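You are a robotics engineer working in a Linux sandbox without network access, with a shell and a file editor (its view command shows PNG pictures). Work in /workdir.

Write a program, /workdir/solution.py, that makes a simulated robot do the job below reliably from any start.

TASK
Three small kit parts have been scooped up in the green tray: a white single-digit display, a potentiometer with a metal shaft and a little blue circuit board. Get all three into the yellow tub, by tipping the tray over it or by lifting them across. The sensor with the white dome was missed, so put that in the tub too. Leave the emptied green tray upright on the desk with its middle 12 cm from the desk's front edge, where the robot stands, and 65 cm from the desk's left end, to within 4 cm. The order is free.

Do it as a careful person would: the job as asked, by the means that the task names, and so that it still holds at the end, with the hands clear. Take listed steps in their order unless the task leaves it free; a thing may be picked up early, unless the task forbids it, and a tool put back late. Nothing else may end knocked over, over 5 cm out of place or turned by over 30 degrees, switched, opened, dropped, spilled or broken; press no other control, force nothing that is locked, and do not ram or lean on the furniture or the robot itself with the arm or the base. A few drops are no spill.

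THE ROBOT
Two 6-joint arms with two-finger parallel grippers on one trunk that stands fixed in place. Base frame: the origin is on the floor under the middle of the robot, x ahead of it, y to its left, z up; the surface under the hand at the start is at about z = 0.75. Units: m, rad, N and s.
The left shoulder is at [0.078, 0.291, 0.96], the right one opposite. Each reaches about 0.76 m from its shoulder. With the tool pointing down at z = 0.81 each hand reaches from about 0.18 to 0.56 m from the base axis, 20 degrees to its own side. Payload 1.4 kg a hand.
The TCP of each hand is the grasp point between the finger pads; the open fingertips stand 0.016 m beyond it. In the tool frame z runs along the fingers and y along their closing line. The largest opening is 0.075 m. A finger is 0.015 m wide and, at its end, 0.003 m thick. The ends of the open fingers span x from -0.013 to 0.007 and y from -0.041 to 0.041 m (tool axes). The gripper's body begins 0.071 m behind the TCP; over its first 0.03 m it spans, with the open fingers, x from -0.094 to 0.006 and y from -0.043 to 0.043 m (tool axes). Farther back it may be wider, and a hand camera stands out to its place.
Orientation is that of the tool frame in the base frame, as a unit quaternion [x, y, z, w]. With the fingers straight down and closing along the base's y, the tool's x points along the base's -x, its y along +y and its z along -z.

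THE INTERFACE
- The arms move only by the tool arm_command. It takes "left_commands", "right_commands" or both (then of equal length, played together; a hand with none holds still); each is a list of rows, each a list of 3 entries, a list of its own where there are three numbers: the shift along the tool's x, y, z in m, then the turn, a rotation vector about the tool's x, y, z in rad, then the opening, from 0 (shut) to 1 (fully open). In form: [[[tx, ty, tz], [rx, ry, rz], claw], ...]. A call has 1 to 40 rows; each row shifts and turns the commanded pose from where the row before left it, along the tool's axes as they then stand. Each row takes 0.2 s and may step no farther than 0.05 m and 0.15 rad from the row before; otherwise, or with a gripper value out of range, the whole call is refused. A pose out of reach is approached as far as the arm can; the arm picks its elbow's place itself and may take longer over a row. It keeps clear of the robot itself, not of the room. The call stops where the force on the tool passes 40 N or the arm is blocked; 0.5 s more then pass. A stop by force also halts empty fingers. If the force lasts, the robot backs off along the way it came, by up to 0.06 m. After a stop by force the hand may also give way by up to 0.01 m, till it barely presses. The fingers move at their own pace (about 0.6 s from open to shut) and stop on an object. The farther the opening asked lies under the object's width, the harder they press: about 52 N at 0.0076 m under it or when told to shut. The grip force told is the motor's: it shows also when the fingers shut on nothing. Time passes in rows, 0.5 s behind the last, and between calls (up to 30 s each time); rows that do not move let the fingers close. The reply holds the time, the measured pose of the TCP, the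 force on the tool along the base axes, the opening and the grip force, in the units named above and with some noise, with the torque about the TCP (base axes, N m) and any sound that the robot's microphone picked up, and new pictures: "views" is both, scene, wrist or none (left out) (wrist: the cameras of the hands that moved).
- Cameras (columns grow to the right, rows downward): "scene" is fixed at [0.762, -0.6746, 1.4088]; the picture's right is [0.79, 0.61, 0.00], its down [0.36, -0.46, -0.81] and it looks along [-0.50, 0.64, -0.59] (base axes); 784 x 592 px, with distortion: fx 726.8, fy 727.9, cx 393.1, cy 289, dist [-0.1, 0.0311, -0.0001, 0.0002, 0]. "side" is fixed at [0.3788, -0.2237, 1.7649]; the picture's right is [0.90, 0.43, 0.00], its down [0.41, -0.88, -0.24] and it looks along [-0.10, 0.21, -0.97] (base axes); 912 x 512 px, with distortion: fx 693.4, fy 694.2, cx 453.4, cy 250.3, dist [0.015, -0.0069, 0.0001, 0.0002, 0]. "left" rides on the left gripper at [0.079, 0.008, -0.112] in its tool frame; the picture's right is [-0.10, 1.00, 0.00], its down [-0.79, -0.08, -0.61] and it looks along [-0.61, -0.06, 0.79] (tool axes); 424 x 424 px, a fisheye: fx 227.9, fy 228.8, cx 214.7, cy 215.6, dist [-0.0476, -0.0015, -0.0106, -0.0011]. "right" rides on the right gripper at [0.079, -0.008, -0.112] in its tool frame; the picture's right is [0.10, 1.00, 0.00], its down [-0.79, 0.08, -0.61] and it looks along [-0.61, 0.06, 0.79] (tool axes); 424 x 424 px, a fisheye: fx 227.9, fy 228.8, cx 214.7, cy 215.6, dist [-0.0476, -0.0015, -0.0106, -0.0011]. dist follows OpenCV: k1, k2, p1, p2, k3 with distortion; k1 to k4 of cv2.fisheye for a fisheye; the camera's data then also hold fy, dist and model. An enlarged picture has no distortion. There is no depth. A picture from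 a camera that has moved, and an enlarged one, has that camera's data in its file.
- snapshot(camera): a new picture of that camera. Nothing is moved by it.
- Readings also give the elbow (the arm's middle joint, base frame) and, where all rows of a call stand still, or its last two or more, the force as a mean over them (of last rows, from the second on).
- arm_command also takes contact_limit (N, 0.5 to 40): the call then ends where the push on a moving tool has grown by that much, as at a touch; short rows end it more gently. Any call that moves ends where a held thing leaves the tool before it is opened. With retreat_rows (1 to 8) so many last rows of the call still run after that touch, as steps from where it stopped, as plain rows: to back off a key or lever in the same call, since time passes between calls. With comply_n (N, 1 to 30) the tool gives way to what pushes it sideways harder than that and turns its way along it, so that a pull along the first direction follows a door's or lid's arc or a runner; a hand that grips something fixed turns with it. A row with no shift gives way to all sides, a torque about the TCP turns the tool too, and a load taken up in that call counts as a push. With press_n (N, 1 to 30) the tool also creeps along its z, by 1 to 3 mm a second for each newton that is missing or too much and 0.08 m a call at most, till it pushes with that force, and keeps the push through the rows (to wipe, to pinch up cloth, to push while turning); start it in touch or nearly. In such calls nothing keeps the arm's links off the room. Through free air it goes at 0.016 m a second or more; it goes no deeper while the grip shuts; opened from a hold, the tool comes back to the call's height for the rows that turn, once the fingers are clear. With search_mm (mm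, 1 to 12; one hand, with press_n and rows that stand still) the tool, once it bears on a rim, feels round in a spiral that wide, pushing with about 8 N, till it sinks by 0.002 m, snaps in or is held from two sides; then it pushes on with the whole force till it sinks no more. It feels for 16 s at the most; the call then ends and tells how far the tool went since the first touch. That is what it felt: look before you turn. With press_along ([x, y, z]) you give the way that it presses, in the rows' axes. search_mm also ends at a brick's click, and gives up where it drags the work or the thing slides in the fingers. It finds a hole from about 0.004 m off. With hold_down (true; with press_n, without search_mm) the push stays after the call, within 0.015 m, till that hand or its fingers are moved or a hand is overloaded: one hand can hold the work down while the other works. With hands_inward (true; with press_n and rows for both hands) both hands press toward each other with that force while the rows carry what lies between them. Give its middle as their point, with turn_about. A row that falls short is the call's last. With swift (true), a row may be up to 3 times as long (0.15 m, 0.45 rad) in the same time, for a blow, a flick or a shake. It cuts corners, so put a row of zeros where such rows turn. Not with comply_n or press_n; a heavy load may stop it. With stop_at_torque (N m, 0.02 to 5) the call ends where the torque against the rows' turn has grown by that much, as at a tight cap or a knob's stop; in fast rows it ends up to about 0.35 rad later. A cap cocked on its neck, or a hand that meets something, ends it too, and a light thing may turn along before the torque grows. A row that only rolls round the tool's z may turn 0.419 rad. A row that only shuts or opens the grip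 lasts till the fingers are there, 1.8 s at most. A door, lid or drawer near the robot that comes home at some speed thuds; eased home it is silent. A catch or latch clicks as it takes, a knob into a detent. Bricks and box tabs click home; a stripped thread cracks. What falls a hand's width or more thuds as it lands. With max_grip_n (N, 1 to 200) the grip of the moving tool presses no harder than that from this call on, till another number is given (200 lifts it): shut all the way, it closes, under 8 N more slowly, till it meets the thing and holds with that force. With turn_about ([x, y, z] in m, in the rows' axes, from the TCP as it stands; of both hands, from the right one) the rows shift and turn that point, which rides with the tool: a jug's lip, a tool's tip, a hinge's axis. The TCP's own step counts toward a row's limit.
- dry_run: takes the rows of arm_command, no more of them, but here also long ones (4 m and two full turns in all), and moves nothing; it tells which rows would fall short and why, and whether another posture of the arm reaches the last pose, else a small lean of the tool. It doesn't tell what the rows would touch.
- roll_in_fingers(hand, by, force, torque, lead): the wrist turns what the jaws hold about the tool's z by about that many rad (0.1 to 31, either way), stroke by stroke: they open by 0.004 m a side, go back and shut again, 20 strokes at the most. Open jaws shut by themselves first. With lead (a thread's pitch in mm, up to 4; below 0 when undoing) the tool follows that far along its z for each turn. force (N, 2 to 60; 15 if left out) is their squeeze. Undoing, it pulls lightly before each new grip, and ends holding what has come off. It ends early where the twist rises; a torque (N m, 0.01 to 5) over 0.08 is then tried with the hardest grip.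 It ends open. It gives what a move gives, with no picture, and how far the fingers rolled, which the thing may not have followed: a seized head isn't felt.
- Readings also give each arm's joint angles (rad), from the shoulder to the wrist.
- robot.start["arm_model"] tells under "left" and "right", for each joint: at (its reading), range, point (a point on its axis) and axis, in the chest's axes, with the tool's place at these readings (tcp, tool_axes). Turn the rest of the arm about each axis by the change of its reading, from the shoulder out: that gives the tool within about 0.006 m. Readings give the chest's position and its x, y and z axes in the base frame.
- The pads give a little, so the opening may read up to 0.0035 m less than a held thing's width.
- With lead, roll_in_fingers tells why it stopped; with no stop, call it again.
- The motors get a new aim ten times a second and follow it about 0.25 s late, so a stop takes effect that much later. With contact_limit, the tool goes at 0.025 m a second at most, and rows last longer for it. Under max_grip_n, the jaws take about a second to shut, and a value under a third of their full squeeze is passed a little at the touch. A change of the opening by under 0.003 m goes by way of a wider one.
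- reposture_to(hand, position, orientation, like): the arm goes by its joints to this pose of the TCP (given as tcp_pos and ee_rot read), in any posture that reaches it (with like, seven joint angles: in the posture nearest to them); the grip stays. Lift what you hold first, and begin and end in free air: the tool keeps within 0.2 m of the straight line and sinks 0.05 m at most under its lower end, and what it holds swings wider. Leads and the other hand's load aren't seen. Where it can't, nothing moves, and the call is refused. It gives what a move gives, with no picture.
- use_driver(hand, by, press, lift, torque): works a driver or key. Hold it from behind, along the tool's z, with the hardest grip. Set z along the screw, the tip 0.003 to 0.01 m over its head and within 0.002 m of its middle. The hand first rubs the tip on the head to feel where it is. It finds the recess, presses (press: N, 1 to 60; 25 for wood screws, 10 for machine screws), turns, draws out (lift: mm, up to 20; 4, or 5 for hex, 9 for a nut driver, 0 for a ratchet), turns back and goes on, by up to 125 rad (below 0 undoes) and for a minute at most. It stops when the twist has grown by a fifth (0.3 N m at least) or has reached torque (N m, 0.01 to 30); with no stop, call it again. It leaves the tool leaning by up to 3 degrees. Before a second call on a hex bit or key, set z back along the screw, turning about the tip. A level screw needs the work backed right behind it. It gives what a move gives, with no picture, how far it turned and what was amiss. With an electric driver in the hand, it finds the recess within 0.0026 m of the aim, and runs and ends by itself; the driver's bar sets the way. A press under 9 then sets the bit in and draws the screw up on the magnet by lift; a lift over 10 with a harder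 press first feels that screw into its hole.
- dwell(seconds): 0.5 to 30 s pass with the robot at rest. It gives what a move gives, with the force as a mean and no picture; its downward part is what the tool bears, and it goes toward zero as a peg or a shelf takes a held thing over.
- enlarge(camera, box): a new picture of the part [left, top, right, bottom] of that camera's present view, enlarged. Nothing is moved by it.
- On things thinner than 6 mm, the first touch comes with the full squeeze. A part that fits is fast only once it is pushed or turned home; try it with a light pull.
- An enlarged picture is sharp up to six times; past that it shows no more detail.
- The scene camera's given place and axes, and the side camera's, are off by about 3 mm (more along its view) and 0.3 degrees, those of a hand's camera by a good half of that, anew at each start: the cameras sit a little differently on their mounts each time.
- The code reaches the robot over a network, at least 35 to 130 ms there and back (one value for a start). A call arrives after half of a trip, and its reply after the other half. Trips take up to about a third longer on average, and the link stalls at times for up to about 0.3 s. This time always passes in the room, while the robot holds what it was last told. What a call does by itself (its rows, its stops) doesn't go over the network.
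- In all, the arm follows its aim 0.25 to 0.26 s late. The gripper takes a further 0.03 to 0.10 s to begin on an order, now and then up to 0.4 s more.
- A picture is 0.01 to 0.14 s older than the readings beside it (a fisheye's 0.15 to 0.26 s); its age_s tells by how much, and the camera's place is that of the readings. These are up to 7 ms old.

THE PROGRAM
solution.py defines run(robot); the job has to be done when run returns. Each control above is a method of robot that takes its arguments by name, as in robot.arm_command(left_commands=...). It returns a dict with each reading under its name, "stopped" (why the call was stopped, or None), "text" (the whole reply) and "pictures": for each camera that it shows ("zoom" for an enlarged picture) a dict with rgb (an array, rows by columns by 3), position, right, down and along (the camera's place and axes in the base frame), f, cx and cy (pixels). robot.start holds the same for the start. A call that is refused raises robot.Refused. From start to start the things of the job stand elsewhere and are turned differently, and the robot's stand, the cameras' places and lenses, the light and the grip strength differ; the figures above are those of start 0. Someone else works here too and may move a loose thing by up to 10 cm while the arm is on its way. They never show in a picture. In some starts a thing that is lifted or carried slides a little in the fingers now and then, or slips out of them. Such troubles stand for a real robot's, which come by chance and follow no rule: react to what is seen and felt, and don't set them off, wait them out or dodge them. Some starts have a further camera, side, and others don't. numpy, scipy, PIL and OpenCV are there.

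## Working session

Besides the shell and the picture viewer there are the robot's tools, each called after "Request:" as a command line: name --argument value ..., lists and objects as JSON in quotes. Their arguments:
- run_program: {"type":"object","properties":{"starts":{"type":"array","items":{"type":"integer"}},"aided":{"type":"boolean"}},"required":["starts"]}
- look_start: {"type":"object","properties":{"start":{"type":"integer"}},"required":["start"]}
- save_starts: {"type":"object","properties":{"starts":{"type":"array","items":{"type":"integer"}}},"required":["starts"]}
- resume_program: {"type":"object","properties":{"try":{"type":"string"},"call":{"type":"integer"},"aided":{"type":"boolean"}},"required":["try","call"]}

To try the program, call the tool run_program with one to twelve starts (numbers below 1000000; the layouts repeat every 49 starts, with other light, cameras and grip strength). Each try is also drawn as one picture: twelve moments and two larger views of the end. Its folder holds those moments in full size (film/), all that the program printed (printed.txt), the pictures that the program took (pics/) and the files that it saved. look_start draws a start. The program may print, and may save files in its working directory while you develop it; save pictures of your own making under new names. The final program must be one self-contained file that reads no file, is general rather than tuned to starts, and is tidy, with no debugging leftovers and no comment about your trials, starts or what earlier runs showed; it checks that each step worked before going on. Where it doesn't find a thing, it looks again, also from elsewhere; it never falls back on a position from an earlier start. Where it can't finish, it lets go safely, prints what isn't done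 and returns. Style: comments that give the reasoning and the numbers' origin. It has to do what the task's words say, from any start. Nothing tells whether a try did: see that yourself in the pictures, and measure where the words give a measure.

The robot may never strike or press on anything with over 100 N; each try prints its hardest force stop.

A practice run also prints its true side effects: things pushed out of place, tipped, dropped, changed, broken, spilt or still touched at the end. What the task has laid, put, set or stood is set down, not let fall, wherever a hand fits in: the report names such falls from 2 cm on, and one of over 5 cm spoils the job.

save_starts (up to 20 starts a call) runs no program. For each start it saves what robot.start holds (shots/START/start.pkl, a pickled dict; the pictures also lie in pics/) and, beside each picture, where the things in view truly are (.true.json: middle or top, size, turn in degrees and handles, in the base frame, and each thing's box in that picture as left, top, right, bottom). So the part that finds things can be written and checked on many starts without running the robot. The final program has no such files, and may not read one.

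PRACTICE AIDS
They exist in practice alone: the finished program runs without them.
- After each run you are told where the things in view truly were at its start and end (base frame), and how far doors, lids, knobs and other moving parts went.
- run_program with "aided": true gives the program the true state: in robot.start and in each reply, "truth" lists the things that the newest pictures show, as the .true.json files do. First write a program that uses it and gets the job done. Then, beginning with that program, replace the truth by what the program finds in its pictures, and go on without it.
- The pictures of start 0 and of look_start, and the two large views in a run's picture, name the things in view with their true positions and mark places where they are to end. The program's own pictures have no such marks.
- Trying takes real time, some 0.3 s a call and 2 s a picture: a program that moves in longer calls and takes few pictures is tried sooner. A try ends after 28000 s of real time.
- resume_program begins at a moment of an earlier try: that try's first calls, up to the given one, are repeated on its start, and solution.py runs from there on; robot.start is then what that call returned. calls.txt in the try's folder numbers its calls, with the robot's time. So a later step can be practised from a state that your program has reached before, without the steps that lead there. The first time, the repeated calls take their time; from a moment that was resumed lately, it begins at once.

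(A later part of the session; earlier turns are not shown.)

```bash
cd /workdir; sed -n 341,670p src/f_job.py
```

```text
        travel(arm, [self.clutter()[1], self.bins[TUB]], end.place + 0.008 * UP, end.axes, load, speed=0.07)
        arm.glide(end.place, end.axes, speed=0.03)
        arm.settle(end.place, end.axes, within=0.003, tries=2)
        turn = end.axes @ pinch.axes.T
        self.bins[TRAY] = Bin(TRAY, end.place + turn @ (tray.middle - pinch.place),
                              tray.yaw + rotvec(turn)[2], rough=True)
        arm.fingers(pinch.opening)
        arm.rise(end.place[2] + RUN_IN + HOVER)
        self.parts = parts_in_tray(self.inspect(arm, TRAY), self.bins[TRAY])

    # Taking the small things

    def best_arm(self, thing):
        """The arm that can both take a thing there and set it down in the tub."""
        load = PAD + 0.012 * np.vstack([np.eye(3), -np.eye(3)])

        def cost(arm):
            return (plan_grasp(arm, self.obstacles(thing), thing).cost
                    + plan_release(arm, self.obstacles(), self.bins[TUB], load, 0.034).cost
                    + 8 * arm.span(thing.middle))

        return min(self.arms, key=cost)

    def arm_for(self, place):
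        """The best arm for a small thing whose shape is not known yet."""
        chart = Chart(place, 0.02, 0.002)
        disc = np.linalg.norm(chart.xy - place[:2], axis=-1) < 0.012
        return self.best_arm(Part(chart, disc, DESK + WALL, np.float32(disc)))

    def take_from_tray(self, what='part'):
        self.carrier = self.carrier or self.arm_for(self.bins[TRAY].middle)
        arm = self.use(self.carrier)
        self.parts = parts_in_tray(self.inspect(arm, TRAY), self.bins[TRAY])
        if not self.parts:
            return
        obstacles = self.obstacles()
        options = []
        for part in self.parts:
            around = [Hollow(self.bins[TRAY]), *(other for other in self.parts if other is not part)]
            options.append((plan_grasp(arm, obstacles + around, part, self.shun), part))
        plan, part = min(options, key=lambda option: option[0].cost)
        if plan.place is None:
            self.carrier = None
            raise Trouble('the parts are out of reach')
        self.hover(arm, plan, obstacles)
        if checked := self.confirm(arm, TRAY, plan):
            self.pick(arm, checked, (part.cloud - plan.place) @ plan.axes, what)

    def locate_sensor(self):
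        """Enlarge the likeliest places of each whole picture until one is the sensor. In
        full view it scores 0.6 to 0.85; other things score up to 0.5."""
        # What the fixed cameras miss is most likely hidden by the box.
        near = self.ground.behind_box(self.fixed[self.cameras[0]].position)
        for _, view, enlarge in self.vantages(AHEAD if near is None else near):
            for place in apart(sensor_candidates(view, 5), self.not_sensor):
                zoom = enlarge(place, 0.04)
                sensor = fit_sensor(zoom, place, 0.012)
                if sensor.likeness > 0.55:
                    sensor.middle = zoom.on_plane(zoom.project(sensor.middle), Sensor.STANDING)
                    return sensor
        self.not_sensor.clear()
        raise Trouble('the sensor was not found')

    def sight_sensor(self, arm):
        """Measure the sensor from the hand. Its height is known, which sets the arm's."""
        known = self.sensor
        view = arm.look(known.middle, 0.04)
        # From under 25 degrees above it, a free search would mistake its distance and turn.
        grazing = unit(view.position - known.middle)[2] < np.sin(np.radians(25))
        found = fit_sensor(view, known.middle, 0.022, known.yaw if grazing else None)
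        sharp = found.likeness > (0.35 if grazing else 0.47) and found.sharpened(view)
        # Without sharp edges the distance is a guess, which holds only if nothing has moved.
        if not (sharp or found.likeness > 0.47 and np.linalg.norm(found.middle - known.middle) < 0.012):
            self.sensor = None
            self.not_sensor += [] if grazing else [known.middle]
            raise Trouble('the sensor is not where it seemed to be')
        found = sharp or found
        found.orient(view, known.yaw)
        shift = np.r_[known.middle[:2], Sensor.STANDING] - found.middle
        slack = 0.004 if np.linalg.norm(shift) < 0.02 else 1.0
        place, axes = arm.pose
        arm.learn(np.eye(3), shift, np.array([1, 1, 1, slack, slack, 0.001]))
        turn = arm.pose[1] @ axes.T
        found.middle, found.yaw = arm.pose[0] + turn @ (found.middle - place), found.yaw + rotvec(turn)[2]
        self.sensor = found
        return found

    def take_in_sight(self, arm, sight, what):
        """Take a thing outside the tray. The arm's error changes with its posture, so
        `sight` measures the thing anew until the hand hovers where it is to grasp."""
        plan = NO_PLAN
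        for _ in range(5):
            thing = sight()
            last, obstacles = plan, self.obstacles(thing)
            plan = plan_grasp(arm, obstacles, thing, self.shun, last.axes)
            if plan.place is None:
                raise Trouble('a thing lies out of reach')
            if (last.place is not None and np.linalg.norm(plan.place - last.place) < 0.012
                    and np.linalg.norm(plan.axes - last.axes) < 0.16):
                break
            self.hover(arm, plan, obstacles)
        self.pick(arm, plan, (thing.cloud - plan.place) @ plan.axes, what, thing is self.sensor)

    def take_sensor(self):
        self.sensor = self.sensor or self.locate_sensor()
        arm = self.use(self.best_arm(self.sensor))
        self.look_from_above(arm, self.sensor.middle)
        self.take_in_sight(arm, partial(self.sight_sensor, arm), 'sensor')

    def centre_on_sensor(self, arm, plan):
        """A last look, with the sensor between the open fingers, takes out the 2 to 3 mm by
        which the arm's error has changed on the way. A poor pinch would squeeze it away."""
        seen = self.sensor.tracked(arm.look(self.sensor.middle, 0.04))
        if seen:
            shift, twist = seen.middle - self.sensor.middle, wrap(seen.yaw - self.sensor.yaw, np.pi)
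            if np.linalg.norm(shift) > 0.006 or abs(twist) > np.radians(8):
                raise Trouble('the sensor has been pushed')
            arm.settle(plan.place + shift, plan.axes, within=0.001)

    def sight_stray(self, arm, place):
        """The small thing that lies at a place, on the wood or on the mat."""
        view, chart = arm.look(place, 0.06), Chart(place, 0.05, 0.001)
        region = np.linalg.norm(chart.xy - place[:2], axis=-1) < 0.05
        floor = DESK + 0.002 * (WORKSPACE.read(np.float32(self.ground.bare), place[None])[0] < 0.5)
        for known in self.bins.values():
            region &= known.silhouette(view, chart, floor + 0.006) == 0
        near = [part for part in find_parts(view, chart, floor, region)
                if 1.2e-4 < part.area < 12e-4 and np.linalg.norm(part.middle - place) < 0.025]
        if not near:
            self.not_stray.append(place)
            raise Trouble('what looked like a dropped thing is none')
        return min(near, key=lambda part: np.linalg.norm(part.middle - place))

    def take_stray(self, what):
        """Look for a thing that was lost, nearest first to where that happened."""
        lost_at = self.lost_at.get(what, self.bins[TRAY].middle)
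        for name, view, _ in islice(self.vantages(lost_at), len(self.cameras) + 3):
            places = apart(self.ground.newcomers(view, self.bins.values(), self.before.get(name)), self.not_stray)
            place = min(places, key=lambda place: np.linalg.norm(place - lost_at), default=None)
            # A thing tumbles a few centimetres, and a person may have moved it by ten.
            if places and np.linalg.norm((place - lost_at)[:2]) < 0.15:
                break
        else:
            self.lost_at.pop(what, None)
            # What slipped out over the tub and lies nowhere round it has fallen in.
            if self.bins[TUB].outside(lost_at) > 0.03:
                raise Trouble(f'the lost {what} is out of sight')
            self.done[what] += 1
            return
        arm = self.use(self.arm_for(place))
        self.look_from_above(arm, place)
        if what == 'sensor':
            upright = fit_sensor(arm.look(place, 0.04), place, 0.022)
            if upright.likeness > 0.52:
                self.sensor = upright
                return
        self.take_in_sight(arm, partial(self.sight_stray, arm, place), what)

    def fetch_part(self):
        self.take_stray('part')

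    def fetch_sensor(self):
        self.take_from_tray('sensor')
        if not self.parts:
            self.take_stray('sensor')
        self.parts = []

    def pick(self, arm, plan, points, what, on_its_feet=False):
        """Pinch and lift a thing whose points are given in tool axes."""
        arm.opening = plan.opening
        self.shun.append(plan.axes[:, 1])
        if what == 'sensor':
            self.lost_at[what] = plan.place
        # Far out, the sensor can be reached only with a sloping closing line. That holds it by
        # edges, from which it may slip, so it is not carried high and far like that.
        sloping = on_its_feet and abs(plan.axes[2, 1]) > np.sin(np.radians(10))
        nearer = plan_nearer(arm, self.obstacles(), plan, self.sensor.middle) if sloping else NO_PLAN
        # A poor pinch can push the sensor out of reach; in the tray it costs only a try.
        if self.approach(arm, plan) > (0.004 if what == 'sensor' else 0.007):
            raise Trouble('the fingers met something on their way in')
        if on_its_feet:
            self.centre_on_sensor(arm, plan)
        if arm.fingers(0.0, max_grip_n=20) < EMPTY:
            raise Trouble('the fingers caught nothing')
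        self.load = Load(arm, points[::len(points) // 80 + 1], plan, what)
        self.tries[self.deliver] = 0
        # Drawing back a little first takes the thing out from under any rim beside it.
        arm.glide(plan.place + 0.01 * (UP - plan.axes[:, 2]), plan.axes)
        if nearer.place is not None:
            self.stand_nearer(nearer)
        else:
            arm.rise(plan.place[2] + CARRY)
            self.hold_on()
        self.shun.clear()

    def stand_nearer(self, plan):
        """Keeping the sensor low and upright, stand it where it can be taken anew."""
        (arm, points, grasp, _), sensor = self.load, self.sensor
        arm.rise(grasp.place[2] + HOVER)
        travel(arm, self.obstacles(), plan.place + HOVER * UP, plan.axes, points, speed=0.12)
        arm.glide(plan.place, plan.axes, speed=0.03)
        self.hold_on()
        arm.fingers(plan.opening)
        self.load, turn = None, plan.axes @ grasp.axes.T
        sensor.middle = plan.place + turn @ (sensor.middle - grasp.place)
        sensor.yaw += rotvec(turn)[2]
        self.lost_at['sensor'] = sensor.middle
        arm.rise(plan.place[2] + CARRY)

    # Into the tub

    def hold_on(self):
        if self.load.arm.width < EMPTY:
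            raise Trouble('the thing has slipped out')

    def deliver(self):
        """Set the load down on the tub's floor, or on what lies there."""
        arm, points = self.load.arm, self.load.points
        for attempt in range(4):
            self.hold_on()
            if attempt:
                self.inspect(arm, TUB)
            plan = plan_release(arm, self.obstacles(), self.bins[TUB], points, arm.width + 0.009,
                                self.spots, self.shun)
            if plan.place is None:
                raise Trouble('the tub is out of reach')
            travel(arm, self.obstacles(), plan.place + CARRY * UP, plan.axes, points, speed=0.12)
            if plan := self.confirm(arm, TUB, plan):
                break
        else:
            raise Trouble('the tub does not stay in one place')
        self.hold_on()
        self.shun.append(plan.axes[:, 1])
        # Things in the tub are up to 25 mm high; what stops the load sooner is the rim.
        if self.approach(arm, plan, plan.place + TUB.height * UP) > 0.025:
            raise Trouble("the load met the tub's rim")
        self.hold_on()
        arm.fingers(plan.opening)
        self.spots.append(np.r_[(plan.place + plan.axes @ points.mean(0))[:2], self.bins[TUB].middle[2]])
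        self.load, self.let_go = None, (self.load, arm.pose[0])
        self.shun.clear()
        arm.rise(plan.place[2] + CARRY)

    def count(self):
        """A thing is in the tub if it left the fingers between its walls, or if it slipped out
        over it and more of the floor is covered now; a thing covers up to 7 cm^2."""
        (arm, _, _, what), place = self.let_go
        filled, tub = filling(self.inspect(self.use(arm), TUB), self.bins[TUB]), self.bins[TUB]
        if tub.outside(place) < -0.008 and (place[2] < tub.middle[2] + 0.005 or filled > self.filled + 3e-4):
            self.done[what] += 1
        else:
            self.lost_at[what] = place
        self.filled, self.let_go = filled, None

    # Keeping order

    def recover(self):
        """After a trouble: keep what is still held, get the hands clear, and look afresh."""
        if self.load and self.load.arm.fingers(0.0) < EMPTY:
            self.load, self.let_go = None, (self.load, self.load.arm.pose[0])
        for arm in self.arms:
            if not (self.load and self.load.arm is arm):
                arm.opening = max(arm.opening, arm.width + 0.008, 0.02)
                if arm.pose[0][2] < DESK + CARRY:
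                    arm.fingers(arm.opening)
            arm.rise(DESK + CARRY + 0.015)
        if not self.load:
            self.survey()
        self.shaken = False

    def put_back(self):
        """A load that cannot be delivered is set down, if possible where it was taken."""
        arm, points, grasp, _ = self.load
        with suppress(Trouble):
            travel(arm, self.obstacles(), grasp.place + CARRY * UP, grasp.axes, points, speed=0.12)
        place, axes = arm.pose
        with suppress(Trouble):
            arm.glide(np.r_[place[:2], grasp.place[2] + 0.002], axes, speed=0.04)
        arm.fingers(arm.width + 0.009)
        self.load, self.shaken = None, True
        self.carrier = next(other for other in self.arms if other is not arm)

    def next_step(self):
        """The first step that is needed and has not used up its tries."""
        sensor_astray = not self.done['sensor'] and 'sensor' in self.lost_at and not self.sensor
        found_bins = len(self.bins) == 2
        steps = [(self.recover, self.shaken, 50),
                 (self.deliver, self.load, 3),
                 (self.put_back, self.load, 30),
                 (self.count, self.let_go, 16),
                 (self.begin, not self.before, 3),
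                 (self.find_goal, self.goal is None, 5),
                 (self.shift_tray, found_bins and self.goal is not None and self.tray_off() > 0.02, 8),
                 (self.take_from_tray, found_bins and self.parts != [], 14),
                 (self.fetch_part, self.parts == [] and self.done['part'] < PARTS, 4),
                 (self.fetch_sensor, sensor_astray, 6),
                 (self.take_sensor, found_bins and not self.done['sensor'], 6),
                 (self.survey, not self.checked, 4)]
        return next((step for step, needed, limit in steps if needed and self.tries[step] < limit), None)

    def work(self):
        while step := self.next_step():
            self.tries[step] += 1
            self.checked = step == self.survey
            try:
                step()
            except (Trouble, self.robot.Refused) as trouble:
                print(f'Trouble in {step.__name__}: {trouble}')
                self.shaken = True

    def undone(self):
        placed = self.goal is not None and self.tray_off() < 0.035
        return [text for text, done in (
            (f"only {self.done['part']} of {PARTS} parts were seen to reach the tub", self.done['part'] >= PARTS),
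            ('the tray is not known to be empty', self.parts == []),
            ('the sensor was not seen to reach the tub', self.done['sensor']),
            ('the tray is not at its place', placed)) if not done]


def run(robot):
    job = Job(robot)
    job.work()
    undone = job.undone()
    print('Not done: ' + '; '.join(undone) if undone else 'Done.')
```

```bash
cd /workdir; sed -n 150,330p dev/watch.py; cat dev/spy.py; cat dev/ed.py; cat dev/build.py; cat dev/sh.py
```

```text
            e=J.approach(arm,pl); rel=(s.core-arm.pose[0])@arm.pose[1]*1000
            v=arm.look(s.middle,.04); keep(S,'final',v,trial=(tilt,roll,cx,cz),pose=arm.pose,sensor=(s.middle,s.yaw))
            f=s.tracked(v) or s; seen=' seen(%.2f) %s'%(f.likeness,mm((f.core-arm.pose[0])@arm.pose[1]))
            w=arm.fingers(0.,max_grip_n=20); row='t%d r%d a%d core %d,%d got %.1f,%.1f h%.1f w%.1f'%(tilt,roll,askew,cx,cz,rel[0],rel[2],h*1000,w*1000)+seen
            try:
                if w>.01:
                    up=pl.place+.012*UP; arm.glide(up,pl.axes); arm.glide(up-.03*heading(arm.bearing(up)),pl.axes,.12); arm.glide(up,pl.axes,.12)
            except Trouble as t: row+=' LEFT'
            arm.look(s.middle,.04); c,y,t=true(); held=arm.width>.01
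            u=heading(s.yaw+np.pi/2); u=u*np.sign(u@heading(arm.bearing(c))); d=(c-c0-(arm.pose[0]-pl.place)*held)
            row+=' %s w%.1f fwd %.0f up %.0f turn %.0f tilt %s'%('HELD' if held else 'lost',arm.width*1000,d@u*1000,d[2]*1000,np.degrees(wrap(D(y-y0))),t); S.note(row); print(row)
            if held: put(pl.place,pl.axes,s,pl.opening,False)
            else:
                arm.fingers(pl.opening); arm.glide(pl.place+.03*UP-.02*pl.axes[:,2],pl.axes); J.sensor=Sensor(np.r_[c[:2],.7603,s.yaw],1)
                if np.linalg.norm(c[:2]-site[:2])>.03 or abs(wrap(s.yaw+D(y-y0)-want,np.pi))>.6:
                    J.ground.bare[:]|=np.linalg.norm(WORKSPACE.xy-site[:2],axis=-1)<.2; J.shun.clear(); J.take_sensor(); g=J.load.grasp; put(g.place,g.axes,J.sensor,g.opening,True); J.load=None
    except Exception: S.note(traceback.format_exc()); print('CRASH',traceback.format_exc()[-300:])
    dump()


def faulty(robot,plans,side=False,limit=1100,skip=False):
    """plans: list of fault lists, chosen by the start's own noise. Faults: ('drop',what,nth,phase,share), ('belief',kind,step,nth,dx,dy,dyaw)."""
    S=Spy(robot,side); J=Job(S); instrument(S,J)
    import os,re
    faults=plans if not isinstance(plans,dict) else plans[min(plans,key=lambda k:np.linalg.norm(np.array(STARTS[k])-robot.start['left_tcp_pos']))]
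    print(faults); picks=Counter(); state=dict(phase=None); fired=set()
    trace(S,J,'pick',before=lambda arm,p,pts,what,*a:(picks.update([what]),state.update(phase='lift')))
    trace(S,J,'deliver',before=lambda:state.update(phase='carry'))
    trace(S,J,'confirm',after=lambda r,arm,k,p:k is TUB and state.update(phase='lower'))
    for arm in J.arms:
        def wrap_follow(arm=arm,orig=arm.follow):
            def follow(path,speed=.18):
                for f in faults:
                    if f[0]=='drop' and f not in fired and J.load and J.load.arm is arm and J.load.what==f[1] and picks[f[1]]==f[2] and state['phase']==f[3]:
                        if f[3]=='lift' and np.ptp(arm.poses(path)[0][:,2])<.03: continue
                        fired.add(f); orig(path[:max(2,int(len(path)*f[4]))],speed); S.note('INJECT',f,arm.pose[0])
                        if len(f)>5: p,ax=arm.pose; arm.glide(p,rot(np.radians(f[5])*heading(arm.bearing(p)+np.pi/2))@ax,.12)
                        arm.fingers(arm.width+.015); arm.fingers(0.); arm.look(); raise Trouble('injected drop')
                return orig(path,speed)
            arm.follow=follow
        wrap_follow()
    seen=Counter()
    def belief(name):
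        def before(*a):
            seen[name]+=1
            for f in faults:
                if f[0]=='belief' and f[2]==name and f[3]==seen[name]:
                    d=np.array([f[4],f[5],0]); S.note('INJECT',f)
                    if f[1]=='sensor': J.sensor=J.sensor or J.locate_sensor(); J.sensor.middle=J.sensor.middle+d; J.sensor.yaw+=f[6]
                    else: k=dict(tray=TRAY,tub=TUB)[f[1]]; b=J.bins[k]; J.bins[k]=Bin(k,b.middle+d,b.yaw+f[6])
        trace(S,J,name,before=before)
    for n in('shift_tray','take_from_tray','take_sensor','deliver','count','find_goal'): belief(n)
    if skip: J.begin(); J.goal=J.bins[TRAY].middle; J.parts=[]; J.done['part']=3; J.take_from_tray=lambda *a:None
    def stop():
        if S.t>limit: raise Enough
    trace(S,J,'next_step',before=stop)
    try: J.work(); print(J.undone() or 'Done',round(S.t))
    except Enough: print('ENOUGH')
    except Exception: S.note(traceback.format_exc()); print('CRASH',traceback.format_exc()[-200:])
    S.note('END',*[(k[:6],(S.T[k]['c']).round(3)) for k in KEY if k in S.T]); dump()
import glob as _g
STARTS={int(p.split('/')[-2]):None for p in _g.glob('/workdir/shots/*/start.pkl')}
class _Starts(dict):
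    def __getitem__(s,k): return pickle.load(open('/workdir/shots/%d/start.pkl'%k,'rb'))['left_tcp_pos']
STARTS=_Starts()

def play_test(robot):
    S=Spy(robot,False); J=Job(S); J.begin(); arm=J.use(J.arms[1]); J.sensor=J.locate_sensor(); J.look_from_above(arm,J.sensor.middle)
    s=J.sight_sensor(arm); plan=plan_grasp(arm,J.obstacles(s),s); J.hover(arm,plan._replace(place=plan.place+.012*UP),J.obstacles(s)); print('sense',arm.sense); s=J.sight_sensor(arm)
    q0=arm.joints; b=arm.bearing(s.middle); F=np.array([heading(b),heading(b+np.pi/2),UP])
    def meas():
        v=arm.look(s.middle,.04); f=fit_sensor(v,s.middle,.01,s.yaw); f=f.sharpened(v) or f
        sight=unit(s.middle-v.position); lv=unit(np.cross(UP,sight)); d=f.middle-s.middle
        return 'left/up/far %s'%mm([d@lv,d@np.cross(sight,lv),d@sight])
    def go(j,a): q=q0.copy(); q[j]+=a; arm.follow(np.linspace(arm.joints,q,6),.06); arm.anchor()
    try:
        for a in(-.03,-.02,-.017,-.014,-.011,-.008,-.004,0,.01,.007,.004,.001,-.002,-.006,-.01): go(0,a); print('sw',mm((arm.joints-q0)[0]),meas())
        go(0,0)
        for j in range(1,6):
            for a in(-.04,.04): go(j,a); go(j,0); print(j,a,mm(arm.joints-q0)[j],meas())
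    except Exception: print(traceback.format_exc()[-300:])

def aim_test(robot,times=3):
    """Goes in round the sensor several times without shutting; tells how far it is then seen from where it was expected."""
    S=Spy(robot,False); J=Job(S); instrument(S,J); T=S.T
    def pos(): return ' '.join('%s%s'%(k[:3],mm(T[k]['c']-c0[k])[:2].round()) for k in c0 if np.linalg.norm(T[k]['c']-c0[k])>.0011)
    def pick(arm,plan,*a):
        arm.opening=plan.opening; raw.clear(); e=J.approach(arm,plan); off=(arm.pose[0]-plan.place); s=J.sensor; seen=s.tracked(arm.look(s.middle,.04))
        F=rot(UP*(np.arctan2(plan.axes[1,1],plan.axes[0,1])-np.pi/2))
        print(eul(plan,arm),'o%.0f'%mm(plan.opening),'fwd/left/up: read',mm(off@F),'unread',seen and mm((s.middle-seen.middle)@F),'glides',[mm(((p-plan.place)@F)[1]).item() for p in raw],'yaw',round(np.degrees(wrap(s.yaw))-T['motion sensor']['yaw']),pos())
        arm.glide(plan.place+.01*(UP-plan.axes[:,2]),plan.axes); arm.rise(plan.place[2]+CARRY)
    try:
        J.begin(); J.pick=pick; c0={}; raw=[]
        for a in J.arms: trace(S,a,'_send',after=lambda r,*x,a=a,**k:raw.append(a.pose[0]))
        for k in range(times):
            J.sensor=J.sensor or J.locate_sensor(); arm=J.use(J.best_arm(J.sensor)); J.look_from_above(arm,J.sensor.middle); arm.look()
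            c0=c0 or {k:T[k]['c'] for k in('motion sensor','battery holder','black battery lead','sealed controller board pack') if k in T}
            try: J.take_in_sight(arm,partial(J.sight_sensor,arm),'sensor')
            except Trouble as t: print('Trouble',t); J.recover()
    except Exception: S.note(traceback.format_exc()); print('CRASH',traceback.format_exc()[-200:])
    dump()
"""Development harness: records truth, pictures and moves; not part of the final program."""
import sys; sys.path.insert(0,'/workdir/src'); sys.path.insert(0,'/workdir/dev')
import pickle,time,traceback,warnings,numpy as np,cv2
warnings.simplefilter('ignore'); np.set_printoptions(suppress=True,linewidth=200,precision=4)
OUT=open('notes.txt','w'); LOG=[]; CALLS=[]
KEY=('parts tray','spent cell tub','motion sensor','single-digit display','potentiometer','motor driver board')
class Spy:
    def __init__(s,robot,side=True):
        s.robot=robot; s.start=dict(robot.start); s.T={}; s.t=0; s.n=0; s.Refused=robot.Refused; s.upd(robot.start)
        if not side: s.start['pictures']={k:v for k,v in s.start['pictures'].items() if k!='side'}
    def upd(s,r):
        s.t=r.get('time',s.t)
        for t in r.get('truth',[]):
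            n=t['name']; c=np.array(t.get('centre',t.get('top')))
            if n in KEY and n in s.T and np.linalg.norm((c-s.T[n]['c'])[:2])>.003: s.note('   MOVED',n,s.T[n]['c'],'->',c,t.get('yaw'),t.get('tilt'))
            s.T[n]=dict(t,c=c)
    def note(s,*a): print('%5.1f #%d'%(s.t,s.n),*a,file=OUT,flush=True)
    def __getattr__(s,name):
        f=getattr(s.robot,name)
        def call(**kw):
            r=f(**kw); s.n+=1; s.upd(r); CALLS.append((s.n,name,kw,{k:v for k,v in r.items() if k not in('pictures','truth')}))
            if name=='arm_command':
                ex=[l for l in r['text'].split('\n') if not l.startswith(('left_','right_','chest','time','left joints','right joints'))]
                ex+=[l for l in r['text'].split('\n') if 'out of reach' in l and l not in ex]
                ex=[l for l in ex if 'stops so far' not in l]
                if ex or r['stopped']: s.note('   TEXT',r['stopped'],ex)
                for side in('left','right'):
                    if side+'_commands' in kw and np.linalg.norm(r[side+'_contact_force'])>18: s.note('   FORCE',r[side+'_contact_force'],r[side+'_tcp_pos'])
            return r
        return call
def keep(spy,tag,v,**kw):
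    d={k:np.copy(x) if isinstance(x,np.ndarray) else x for k,x in v.__dict__.items() if k not in('rgb','colours','hand')}
    LOG.append(dict(tag=tag,n=spy.n,png=cv2.imencode('.png',v.rgb)[1],view=d,hand=cv2.imencode('.png',np.uint8(v.hand>.1))[1],T={k:spy.T[k] for k in KEY+('desk',) if k in spy.T},**kw))
def dump(): pickle.dump(LOG,open('log.pkl','wb')); pickle.dump(CALLS,open('calls.pkl','wb'))
def trace(spy,obj,name,before=None,after=None):
    f=getattr(obj,name)
    def g(*a,**k):
        if before: before(*a,**k)
        r=f(*a,**k)
        if after: after(r,*a,**k)
        return r
    setattr(obj,name,g)
def sub(path,old,new,count=1):
    path='/workdir/src/'+path+'.py'
    s=open(path).read(); assert s.count(old)>=1,(path,old[:80]); open(path,'w').write(s.replace(old,new,count))
"""Joins src/*.py into one file: python build.py [out]"""
import re,sys
parts=[open('/workdir/src/%s.py'%n).read() for n in('a_geom','b_arm','c_bins','c_desk','c_sensor','d_plan','f_job')]
head=open('/workdir/src/head.txt').read()
body=[re.sub(r'^from [a-f]_\w+ import \*\n','',p,flags=re.M).strip('\n') for p in parts]
open(sys.argv[1] if len(sys.argv)>1 else '/workdir/solution.py','w').write(head+'\n\n\n'.join(body)+'\n')
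# python sh.py pattern cols size tag1 tag2 ... : montage of logged pictures
from data import *
pat,cols,size=sys.argv[1],int(sys.argv[2]),int(sys.argv[3]); ims=[];lab=[]
for p in pat.split(','):
  for e in logs(p):
    if any(e['tag']==t or (t.endswith('*') and e['tag'].startswith(t[:-1])) for t in sys.argv[4:]):
        i=e['v'].rgb[...,::-1]; k=size/max(i.shape[:2]); i=cv2.resize(i,None,fx=k,fy=k,interpolation=cv2.INTER_AREA)
        if not e['tag'].startswith(('parked','zoom s')) and e['v'].position[2]<1.35: i=i[::-1,::-1]
        ims.append(np.ascontiguousarray(i)); lab.append(e['run'][9:]+' #%d '%e['n']+e['tag'])
mont(ims,'/tmp/a.png',cols,1.0,lab)
```

Request:
run_program --starts '[2019,209,11,6]' --aided true

```text
start 2019: the program ran to its end; ended at 167 s after 92 calls; force stops 0; side effects: none; picture: runs/053_start2019/film.png
truly, at the start (base frame, m): motion sensor middle [0.619, -0.007, 0.764], turned -34.0 degrees; spent cell tub top [0.294, 0.047, 0.752], turned -124.0 degrees; motor driver board middle [0.437, 0.2, 0.76], turned -90.0 degrees; single-digit display middle [0.375, 0.197, 0.759], turned -90.0 degrees; potentiometer middle [0.406, 0.205, 0.762], turned -90.0 degrees; parts tray middle [0.393, 0.21, 0.763], turned 0.0 degrees; desk middle [0.65, -0.1, 0.375], turned -90.0 degrees; potentiometer shaft middle [0.418, 0.2, 0.762], turned to 0.0 degrees (shut 0.0, open 300.0); remote right key middle [0.515, -0.27, 0.759], slid to -0.0 (shut 0.0, open 0.0); remote three key middle [0.511, -0.252, 0.759], slid to -0.0 (shut 0.0, open 0.0); remote up key middle [0.529, -0.278, 0.759], slid to -0.0 (shut 0.0, open 0.0); remote six key middle [0.509, -0.242, 0.759], slid to -0.0 (shut 0.0, open 0.0); remote ok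 key middle [0.526, -0.268, 0.759], slid to -0.0 (shut 0.0, open 0.0); fresh alkaline cell middle [0.557, -0.39, 0.761], turned -90.0 degrees; remote down key middle [0.524, -0.259, 0.759], slid to -0.0 (shut 0.0, open 0.0); remote nine key middle [0.506, -0.232, 0.759], slid to -0.0 (shut 0.0, open 0.0)
truly, at the end (base frame, m): motion sensor middle [0.619, -0.007, 0.764], turned -34.0 degrees; spent cell tub top [0.294, 0.047, 0.752], turned -124.0 degrees; motor driver board middle [0.437, 0.2, 0.76], turned -90.0 degrees; single-digit display middle [0.375, 0.197, 0.759], turned -90.0 degrees; potentiometer middle [0.406, 0.205, 0.762], turned -90.0 degrees; parts tray middle [0.393, 0.21, 0.763], turned 0.0 degrees; desk middle [0.65, -0.1, 0.375], turned -90.0 degrees; contact spring middle [0.658, -0.026, 0.761], slid to -0.0 (shut 0.0, open 0.008); contact spring middle [0.672, -0.053, 0.761], slid to -0.0 (shut 0.0, open 0.008); black battery lead middle [0.637, -0.08, 0.755]; red battery lead middle [0.64, -0.081, 0.755]; contact spring middle [0.685, 0.006, 0.761], slid to -0.0 (shut 0.0, open 0.008); battery holder middle [0.685, -0.037, 0.76], turned 28.0 degrees; ultrasonic sensor middle [0.546, -0.059, 0.759], turned -105.0 degrees; jumper wire middle [0.626, 0.054, 0.756], turned 0.0 degrees; humidity sensor middle [0.648, -0.095, 0.755], turned 3.0 degrees
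truly, parts that move: potentiometer shaft turns from 0 (shut) to 300 (open) degrees: 0 at the start, 0 to 0 on the way, 0 at the end; remote right key slides from 0 (shut) to 0 (open) mm: -0 at the start, -0 to -0 on the way, -0 at the end; remote three key slides from 0 (shut) to 0 (open) mm: -0 at the start, -0 to -0 on the way, -0 at the end; remote up key slides from 0 (shut) to 0 (open) mm: -0 at the start, -0 to -0 on the way, -0 at the end; remote six key slides from 0 (shut) to 0 (open) mm: -0 at the start, -0 to -0 on the way, -0 at the end; remote ok key slides from 0 (shut) to 0 (open) mm: -0 at the start, -0 to -0 on the way, -0 at the end; remote down key slides from 0 (shut) to 0 (open) mm: -0 at the start, -0 to -0 on the way, -0 at the end; remote nine key slides from 0 (shut) to 0 (open) mm: -0 at the start, -0 to -0 on the way, -0 at the end
  3.3 y  28 t 47 r   0 o34 fwd/left/up: read [1.  0.7 0.6] unread [0.8 0.  0.4] glides [-0.0, -1.4, 0.0, -1.2, 0.3, 0.7] yaw -1 
  3.3 y  28 t 48 r   0 o34 fwd/left/up: read [0.1 0.9 0.6] unread [-0.2  0.1  0.1] glides [-0.7, -0.4, -1.6, -1.0, 0.9] yaw 0 
  3.1 y  28 t 47 r   0 o34 fwd/left/up: read [ 0.6 -0.6  0.5] unread [-0.1  0.1  0.5] glides [2.1, -2.6, -2.4, 0.1, -1.8, -0.6] yaw -1

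start 209: the program ran to its end; ended at 140 s after 86 calls; force stops 0; side effects: none; picture: runs/053_start209/film.png
truly, at the start (base frame, m): motion sensor middle [0.669, -0.057, 0.764], turned -34.0 degrees; spent cell tub top [0.349, -0.055, 0.752], turned -28.0 degrees; motor driver board middle [0.487, 0.15, 0.76], turned -90.0 degrees; single-digit display middle [0.425, 0.147, 0.759], turned -90.0 degrees; potentiometer middle [0.456, 0.155, 0.762], turned -90.0 degrees; parts tray middle [0.442, 0.16, 0.763], turned 0.0 degrees; desk middle [0.7, -0.15, 0.375], turned -90.0 degrees; spent cell tub middle [0.349, -0.055, 0.775], turned -28.0 degrees; remote three key middle [0.561, -0.302, 0.759], slid to -0.0 (shut 0.0, open 0.0); remote six key middle [0.559, -0.292, 0.759], slid to -0.0 (shut 0.0, open 0.0); remote nine key middle [0.556, -0.282, 0.759], slid to -0.0 (shut 0.0, open 0.0); remote hash key middle [0.554, -0.273, 0.759], slid to -0.0 (shut 0.0, open 0.0); remote two key middle [0.571, -0.3, 0.759], slid to -0.0 (shut 0.0, open 0.0); remote five key middle [0.569, -0.29, 0.759], slid to -0.0 (shut 0.0, open 0.0); sleeved remote control middle [0.57, -0.294, 0.756], turned -168.0 degrees; remote eight key middle [0.567, -0.28, 0.759], slid to -0.0 (shut 0.0, open 0.0)
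truly, at the end (base frame, m): motion sensor middle [0.668, -0.057, 0.764], turned -37.0 degrees; spent cell tub top [0.349, -0.055, 0.752], turned -28.0 degrees; motor driver board middle [0.487, 0.15, 0.76], turned -90.0 degrees; single-digit display middle [0.425, 0.147, 0.759], turned -90.0 degrees; potentiometer middle [0.456, 0.155, 0.762], turned -90.0 degrees; parts tray middle [0.442, 0.16, 0.763], turned 0.0 degrees; desk middle [0.7, -0.15, 0.375], turned -90.0 degrees; contact spring middle [0.737, -0.044, 0.761], slid to -0.0 (shut 0.0, open 0.008); black battery lead middle [0.688, -0.129, 0.755]; jumper wire middle [0.676, 0.004, 0.756], turned 0.0 degrees; red battery lead middle [0.691, -0.131, 0.755]; battery holder middle [0.737, -0.087, 0.76], turned 27.0 degrees; contact spring middle [0.751, -0.071, 0.761], slid to -0.0 (shut 0.0, open 0.008); ultrasonic sensor middle [0.596, -0.109, 0.759], turned -103.0 degrees; humidity sensor middle [0.698, -0.145, 0.755], turned 3.0 degrees; sealed controller board pack middle [0.583, -0.06, 0.76], turned -1.0 degrees
truly, parts that move: remote three key slides from 0 (shut) to 0 (open) mm: -0 at the start, -0 to -0 on the way, -0 at the end; remote six key slides from 0 (shut) to 0 (open) mm: -0 at the start, -0 to -0 on the way, -0 at the end; remote nine key slides from 0 (shut) to 0 (open) mm: -0 at the start, -0 to -0 on the way, -0 at the end; remote hash key slides from 0 (shut) to 0 (open) mm: -0 at the start, -0 to -0 on the way, -0 at the end; remote two key slides from 0 (shut) to 0 (open) mm: -0 at the start, -0 to -0 on the way, -0 at the end; remote five key slides from 0 (shut) to 0 (open) mm: -0 at the start, -0 to -0 on the way, -0 at the end; remote eight key slides from 0 (shut) to 0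 (open) mm: -0 at the start, -0 to -0 on the way, -0 at the end; fan rig switch slides from 0 (shut) to 8 (open) mm: 0 at the start, 0 to 0 on the way, 0 at the end
  4.7 y  31 t 50 r  -4 o34 fwd/left/up: read [-0.3  1.3 -2.1] unread [-0.8 -0.2  0.3] glides [0.1, 1.2, -0.3, 0.2, 1.9, -0.1, -0.4, 1.3] yaw -1 bla[1. 1.]
  4.1 y  31 t 50 r  -1 o34 fwd/left/up: read [1.5 0.1 0.1] unread [-0.8  1.1 -0.1] glides [1.1, -1.5, 1.3, -0.2, 2.0, 0.1] yaw -1 mot[-1. -1.] bla[1. 1.] sea[-3.  0.]
  4.1 y  31 t 50 r  -1 o34 fwd/left/up: read [ 0.   0.1 -0.4] unread [-0.5  0.3 -0.4] glides [-0.3, -1.0, 0.5, 0.0, 0.2, 2.3, 0.1] yaw 0 bla[1. 1.] sea[-3.  0.]

start 11: the program ran to its end; ended at 138 s after 83 calls; force stops 0; side effects: none; picture: runs/053_start11/film.png
truly, at the start (base frame, m): motion sensor middle [0.719, -0.007, 0.764], turned -34.0 degrees; spent cell tub top [0.439, 0.088, 0.752], turned -102.0 degrees; motor driver board middle [0.537, 0.2, 0.76], turned -90.0 degrees; single-digit display middle [0.475, 0.197, 0.759], turned -90.0 degrees; potentiometer middle [0.506, 0.205, 0.762], turned -90.0 degrees; parts tray middle [0.493, 0.21, 0.763], turned 0.0 degrees; desk middle [0.75, -0.1, 0.375], turned -90.0 degrees; spent cell tub middle [0.439, 0.088, 0.775], turned -102.0 degrees; remote right key middle [0.615, -0.27, 0.759], slid to -0.0 (shut 0.0, open 0.0); remote three key middle [0.611, -0.252, 0.759], slid to -0.0 (shut 0.0, open 0.0); remote six key middle [0.609, -0.242, 0.759], slid to -0.0 (shut 0.0, open 0.0); remote nine key middle [0.606, -0.232, 0.759], slid to -0.0 (shut 0.0, open 0.0); remote up key middle [0.629, -0.278, 0.759], slid to -0.0 (shut 0.0, open 0.0); remote hash key middle [0.604, -0.223, 0.759],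 slid to -0.0 (shut 0.0, open 0.0); remote ok key middle [0.626, -0.268, 0.759], slid to -0.0 (shut 0.0, open 0.0); remote down key middle [0.624, -0.259, 0.759], slid to -0.0 (shut 0.0, open 0.0)
truly, at the end (base frame, m): motion sensor middle [0.719, -0.007, 0.764], turned -34.0 degrees; spent cell tub top [0.439, 0.088, 0.752], turned -102.0 degrees; motor driver board middle [0.537, 0.2, 0.76], turned -90.0 degrees; single-digit display middle [0.475, 0.197, 0.759], turned -90.0 degrees; potentiometer middle [0.506, 0.205, 0.762], turned -90.0 degrees; parts tray middle [0.493, 0.21, 0.763], turned 0.0 degrees; desk middle [0.75, -0.1, 0.375], turned -90.0 degrees; contact spring middle [0.757, -0.026, 0.761], slid to -0.0 (shut 0.0, open 0.008); sealed controller board pack middle [0.636, -0.009, 0.76], turned -1.0 degrees; contact spring middle [0.771, -0.053, 0.761], slid to -0.0 (shut 0.0, open 0.008); jumper wire middle [0.727, 0.056, 0.756], turned 1.0 degrees; ultrasonic sensor middle [0.646, -0.059, 0.759], turned -103.0 degrees; contact spring middle [0.785, 0.006, 0.761], slid to -0.0 (shut 0.0, open 0.008); black battery lead middle [0.737, -0.08, 0.755]; red battery lead middle [0.74, -0.082, 0.755]; rainbow ribbon cable middle [0.668, 0.083, 0.765], turned 1.0 degrees
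truly, parts that move: remote right key slides from 0 (shut) to 0 (open) mm: -0 at the start, -0 to -0 on the way, -0 at the end; remote three key slides from 0 (shut) to 0 (open) mm: -0 at the start, -0 to -0 on the way, -0 at the end; remote six key slides from 0 (shut) to 0 (open) mm: -0 at the start, -0 to -0 on the way, -0 at the end; remote nine key slides from 0 (shut) to 0 (open) mm: -0 at the start, -0 to -0 on the way, -0 at the end; remote up key slides from 0 (shut) to 0 (open) mm: -0 at the start, -0 to -0 on the way, -0 at the end; remote hash key slides from 0 (shut) to 0 (open) mm: -0 at the start, -0 to -0 on the way, -0 at the end; remote ok key slides from 0 (shut) to 0 (open) mm: -0 at the start, -0 to -0 on the way, -0 at the end; remote down key slides from 0 (shut) to 0 (open) mm: -0 at the start, -0 to -0 on the way, -0 at the end
 24.1 y  14 t 58 r -29 o36 fwd/left/up: read [-0.3 -0.3  0. ] unread [-0.5  0.   0.4] glides [3.5, 4.3, 4.5, -0.3] yaw -2 
 22.8 y  15 t 58 r -29 o36 fwd/left/up: read [-0.2 -0.9  0.1] unread [-0.6  0.1  0.1] glides [0.7, 4.1, 5.9, 5.0, -1.9, -0.9] yaw -1 
 23.0 y  15 t 58 r -29 o36 fwd/left/up: read [ 0.6  0.4 -1.1] unread [-0.8  0.1  0.1] glides [2.8, 3.4, 2.5, 3.1, 2.7, 1.6, 0.2, 0.4] yaw -1

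start 6: the program ran to its end; ended at 160 s after 96 calls; force stops 0; side effects: none; picture: runs/053_start6/film.png
truly, at the start (base frame, m): motion sensor middle [0.433, -0.514, 0.764], turned -79.0 degrees; spent cell tub top [0.207, -0.235, 0.752], turned -18.0 degrees; motor driver board middle [0.45, -0.238, 0.76], turned -135.0 degrees; single-digit display middle [0.404, -0.197, 0.759], turned -135.0 degrees; potentiometer middle [0.432, -0.213, 0.762], turned -135.0 degrees; parts tray middle [0.426, -0.2, 0.763], turned -45.0 degrees; desk middle [0.389, -0.601, 0.375], turned -135.0 degrees; spent cell tub middle [0.207, -0.235, 0.775], turned -18.0 degrees; sealed character display pack middle [0.258, -0.49, 0.761], turned -45.0 degrees; sealed controller board pack middle [0.372, -0.456, 0.76], turned -45.0 degrees; jumper wire middle [0.427, -0.398, 0.755], turned -45.0 degrees; jumper wire middle [0.433, -0.399, 0.755], turned -45.0 degrees; ultrasonic sensor middle [0.345, -0.498, 0.759], turned -150.0 degrees; sealed diode pack middle [0.321, -0.532, 0.758], turned -45.0 degrees; rainbow ribbon cable middle [0.459, -0.413, 0.766], turned -45.0 degrees; clear kit box middle [0.476, -0.404, 0.77], turned -52.0 degrees
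truly, at the end (base frame, m): motion sensor middle [0.433, -0.514, 0.764], turned -79.0 degrees; spent cell tub top [0.207, -0.235, 0.752], turned -18.0 degrees; motor driver board middle [0.45, -0.238, 0.76], turned -135.0 degrees; single-digit display middle [0.404, -0.197, 0.759], turned -135.0 degrees; potentiometer middle [0.432, -0.213, 0.762], turned -135.0 degrees; parts tray middle [0.426, -0.2, 0.763], turned -45.0 degrees; desk middle [0.389, -0.601, 0.375], turned -135.0 degrees; contact spring middle [0.449, -0.554, 0.761], slid to -0.0 (shut 0.0, open 0.008); contact spring middle [0.439, -0.583, 0.761], slid to -0.0 (shut 0.0, open 0.008); black battery lead middle [0.397, -0.578, 0.755]; red battery lead middle [0.398, -0.581, 0.755]; contact spring middle [0.491, -0.553, 0.761], slid to -0.0 (shut 0.0, open 0.008); battery holder middle [0.46, -0.582, 0.76], turned -20.0 degrees; jumper wire middle [0.481, -0.475, 0.756], turned -45.0 degrees; ultrasonic sensor middle [0.345, -0.498, 0.759], turned -150.0 degrees; humidity sensor middle [0.391, -0.596, 0.755], turned -42.0 degrees
truly, parts that move: remote zero key slides from 0 (shut) to 0 (open) mm: -0 at the start, -0 to -0 on the way, -0 at the end; remote star key slides from 0 (shut) to 0 (open) mm: -0 at the start, -0 to -0 on the way, -0 at the end; remote eight key slides from 0 (shut) to 0 (open) mm: -0 at the start, -0 to -0 on the way, -0 at the end; remote seven key slides from 0 (shut) to 0 (open) mm: -0 at the start, -0 to -0 on the way, -0 at the end; remote five key slides from 0 (shut) to 0 (open) mm: -0 at the start, -0 to -0 on the way, -0 at the end; kit box lid turns from 0 (shut) to 186 (open) degrees: 186 at the start, 186 to 186 on the way, 186 at the end; left kit box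 clip turns from 0 (shut) to 80 (open) degrees: 80 at the start, 80 to 80 on the way, 80 at the end; potentiometer shaft turns from 0 (shut) to 300 (open) degrees: 0 at the start, 0 to 0 on the way, 0 at the end
  3.1 y  42 t 45 r   0 o34 fwd/left/up: read [-0.1 -1.5 -0.9] unread [1.1 0.6 0.7] glides [1.7, -0.3, 0.6, -0.5, -2.4, -1.5] yaw 0 bat[ 2. -1.] bla[2. 0.]
  3.1 y  42 t 45 r   0 o34 fwd/left/up: read [ 0.4 -0.1 -0.1] unread [1.  0.  0.3] glides [0.5, 0.5, 0.6, -0.1, -1.2, -1.0, 2.3, -0.1] yaw 0 bat[ 2. -1.] bla[3. 0.]
  3.2 y  42 t 45 r   0 o34 fwd/left/up: read [ 1.1 -0.3 -0.7] unread [1.1 0.3 0.9] glides [2.8, 0.5, -1.3, -0.8, -0.3] yaw 0 bat[ 2. -1.] bla[3. 0.]
```

```bash
cd /workdir; cat > solution.py <<'E'
import sys; sys.path.insert(0,'/workdir/dev')
import watch
def run(robot): watch.run(robot,False,5)
E
```

```text
(no output)
```

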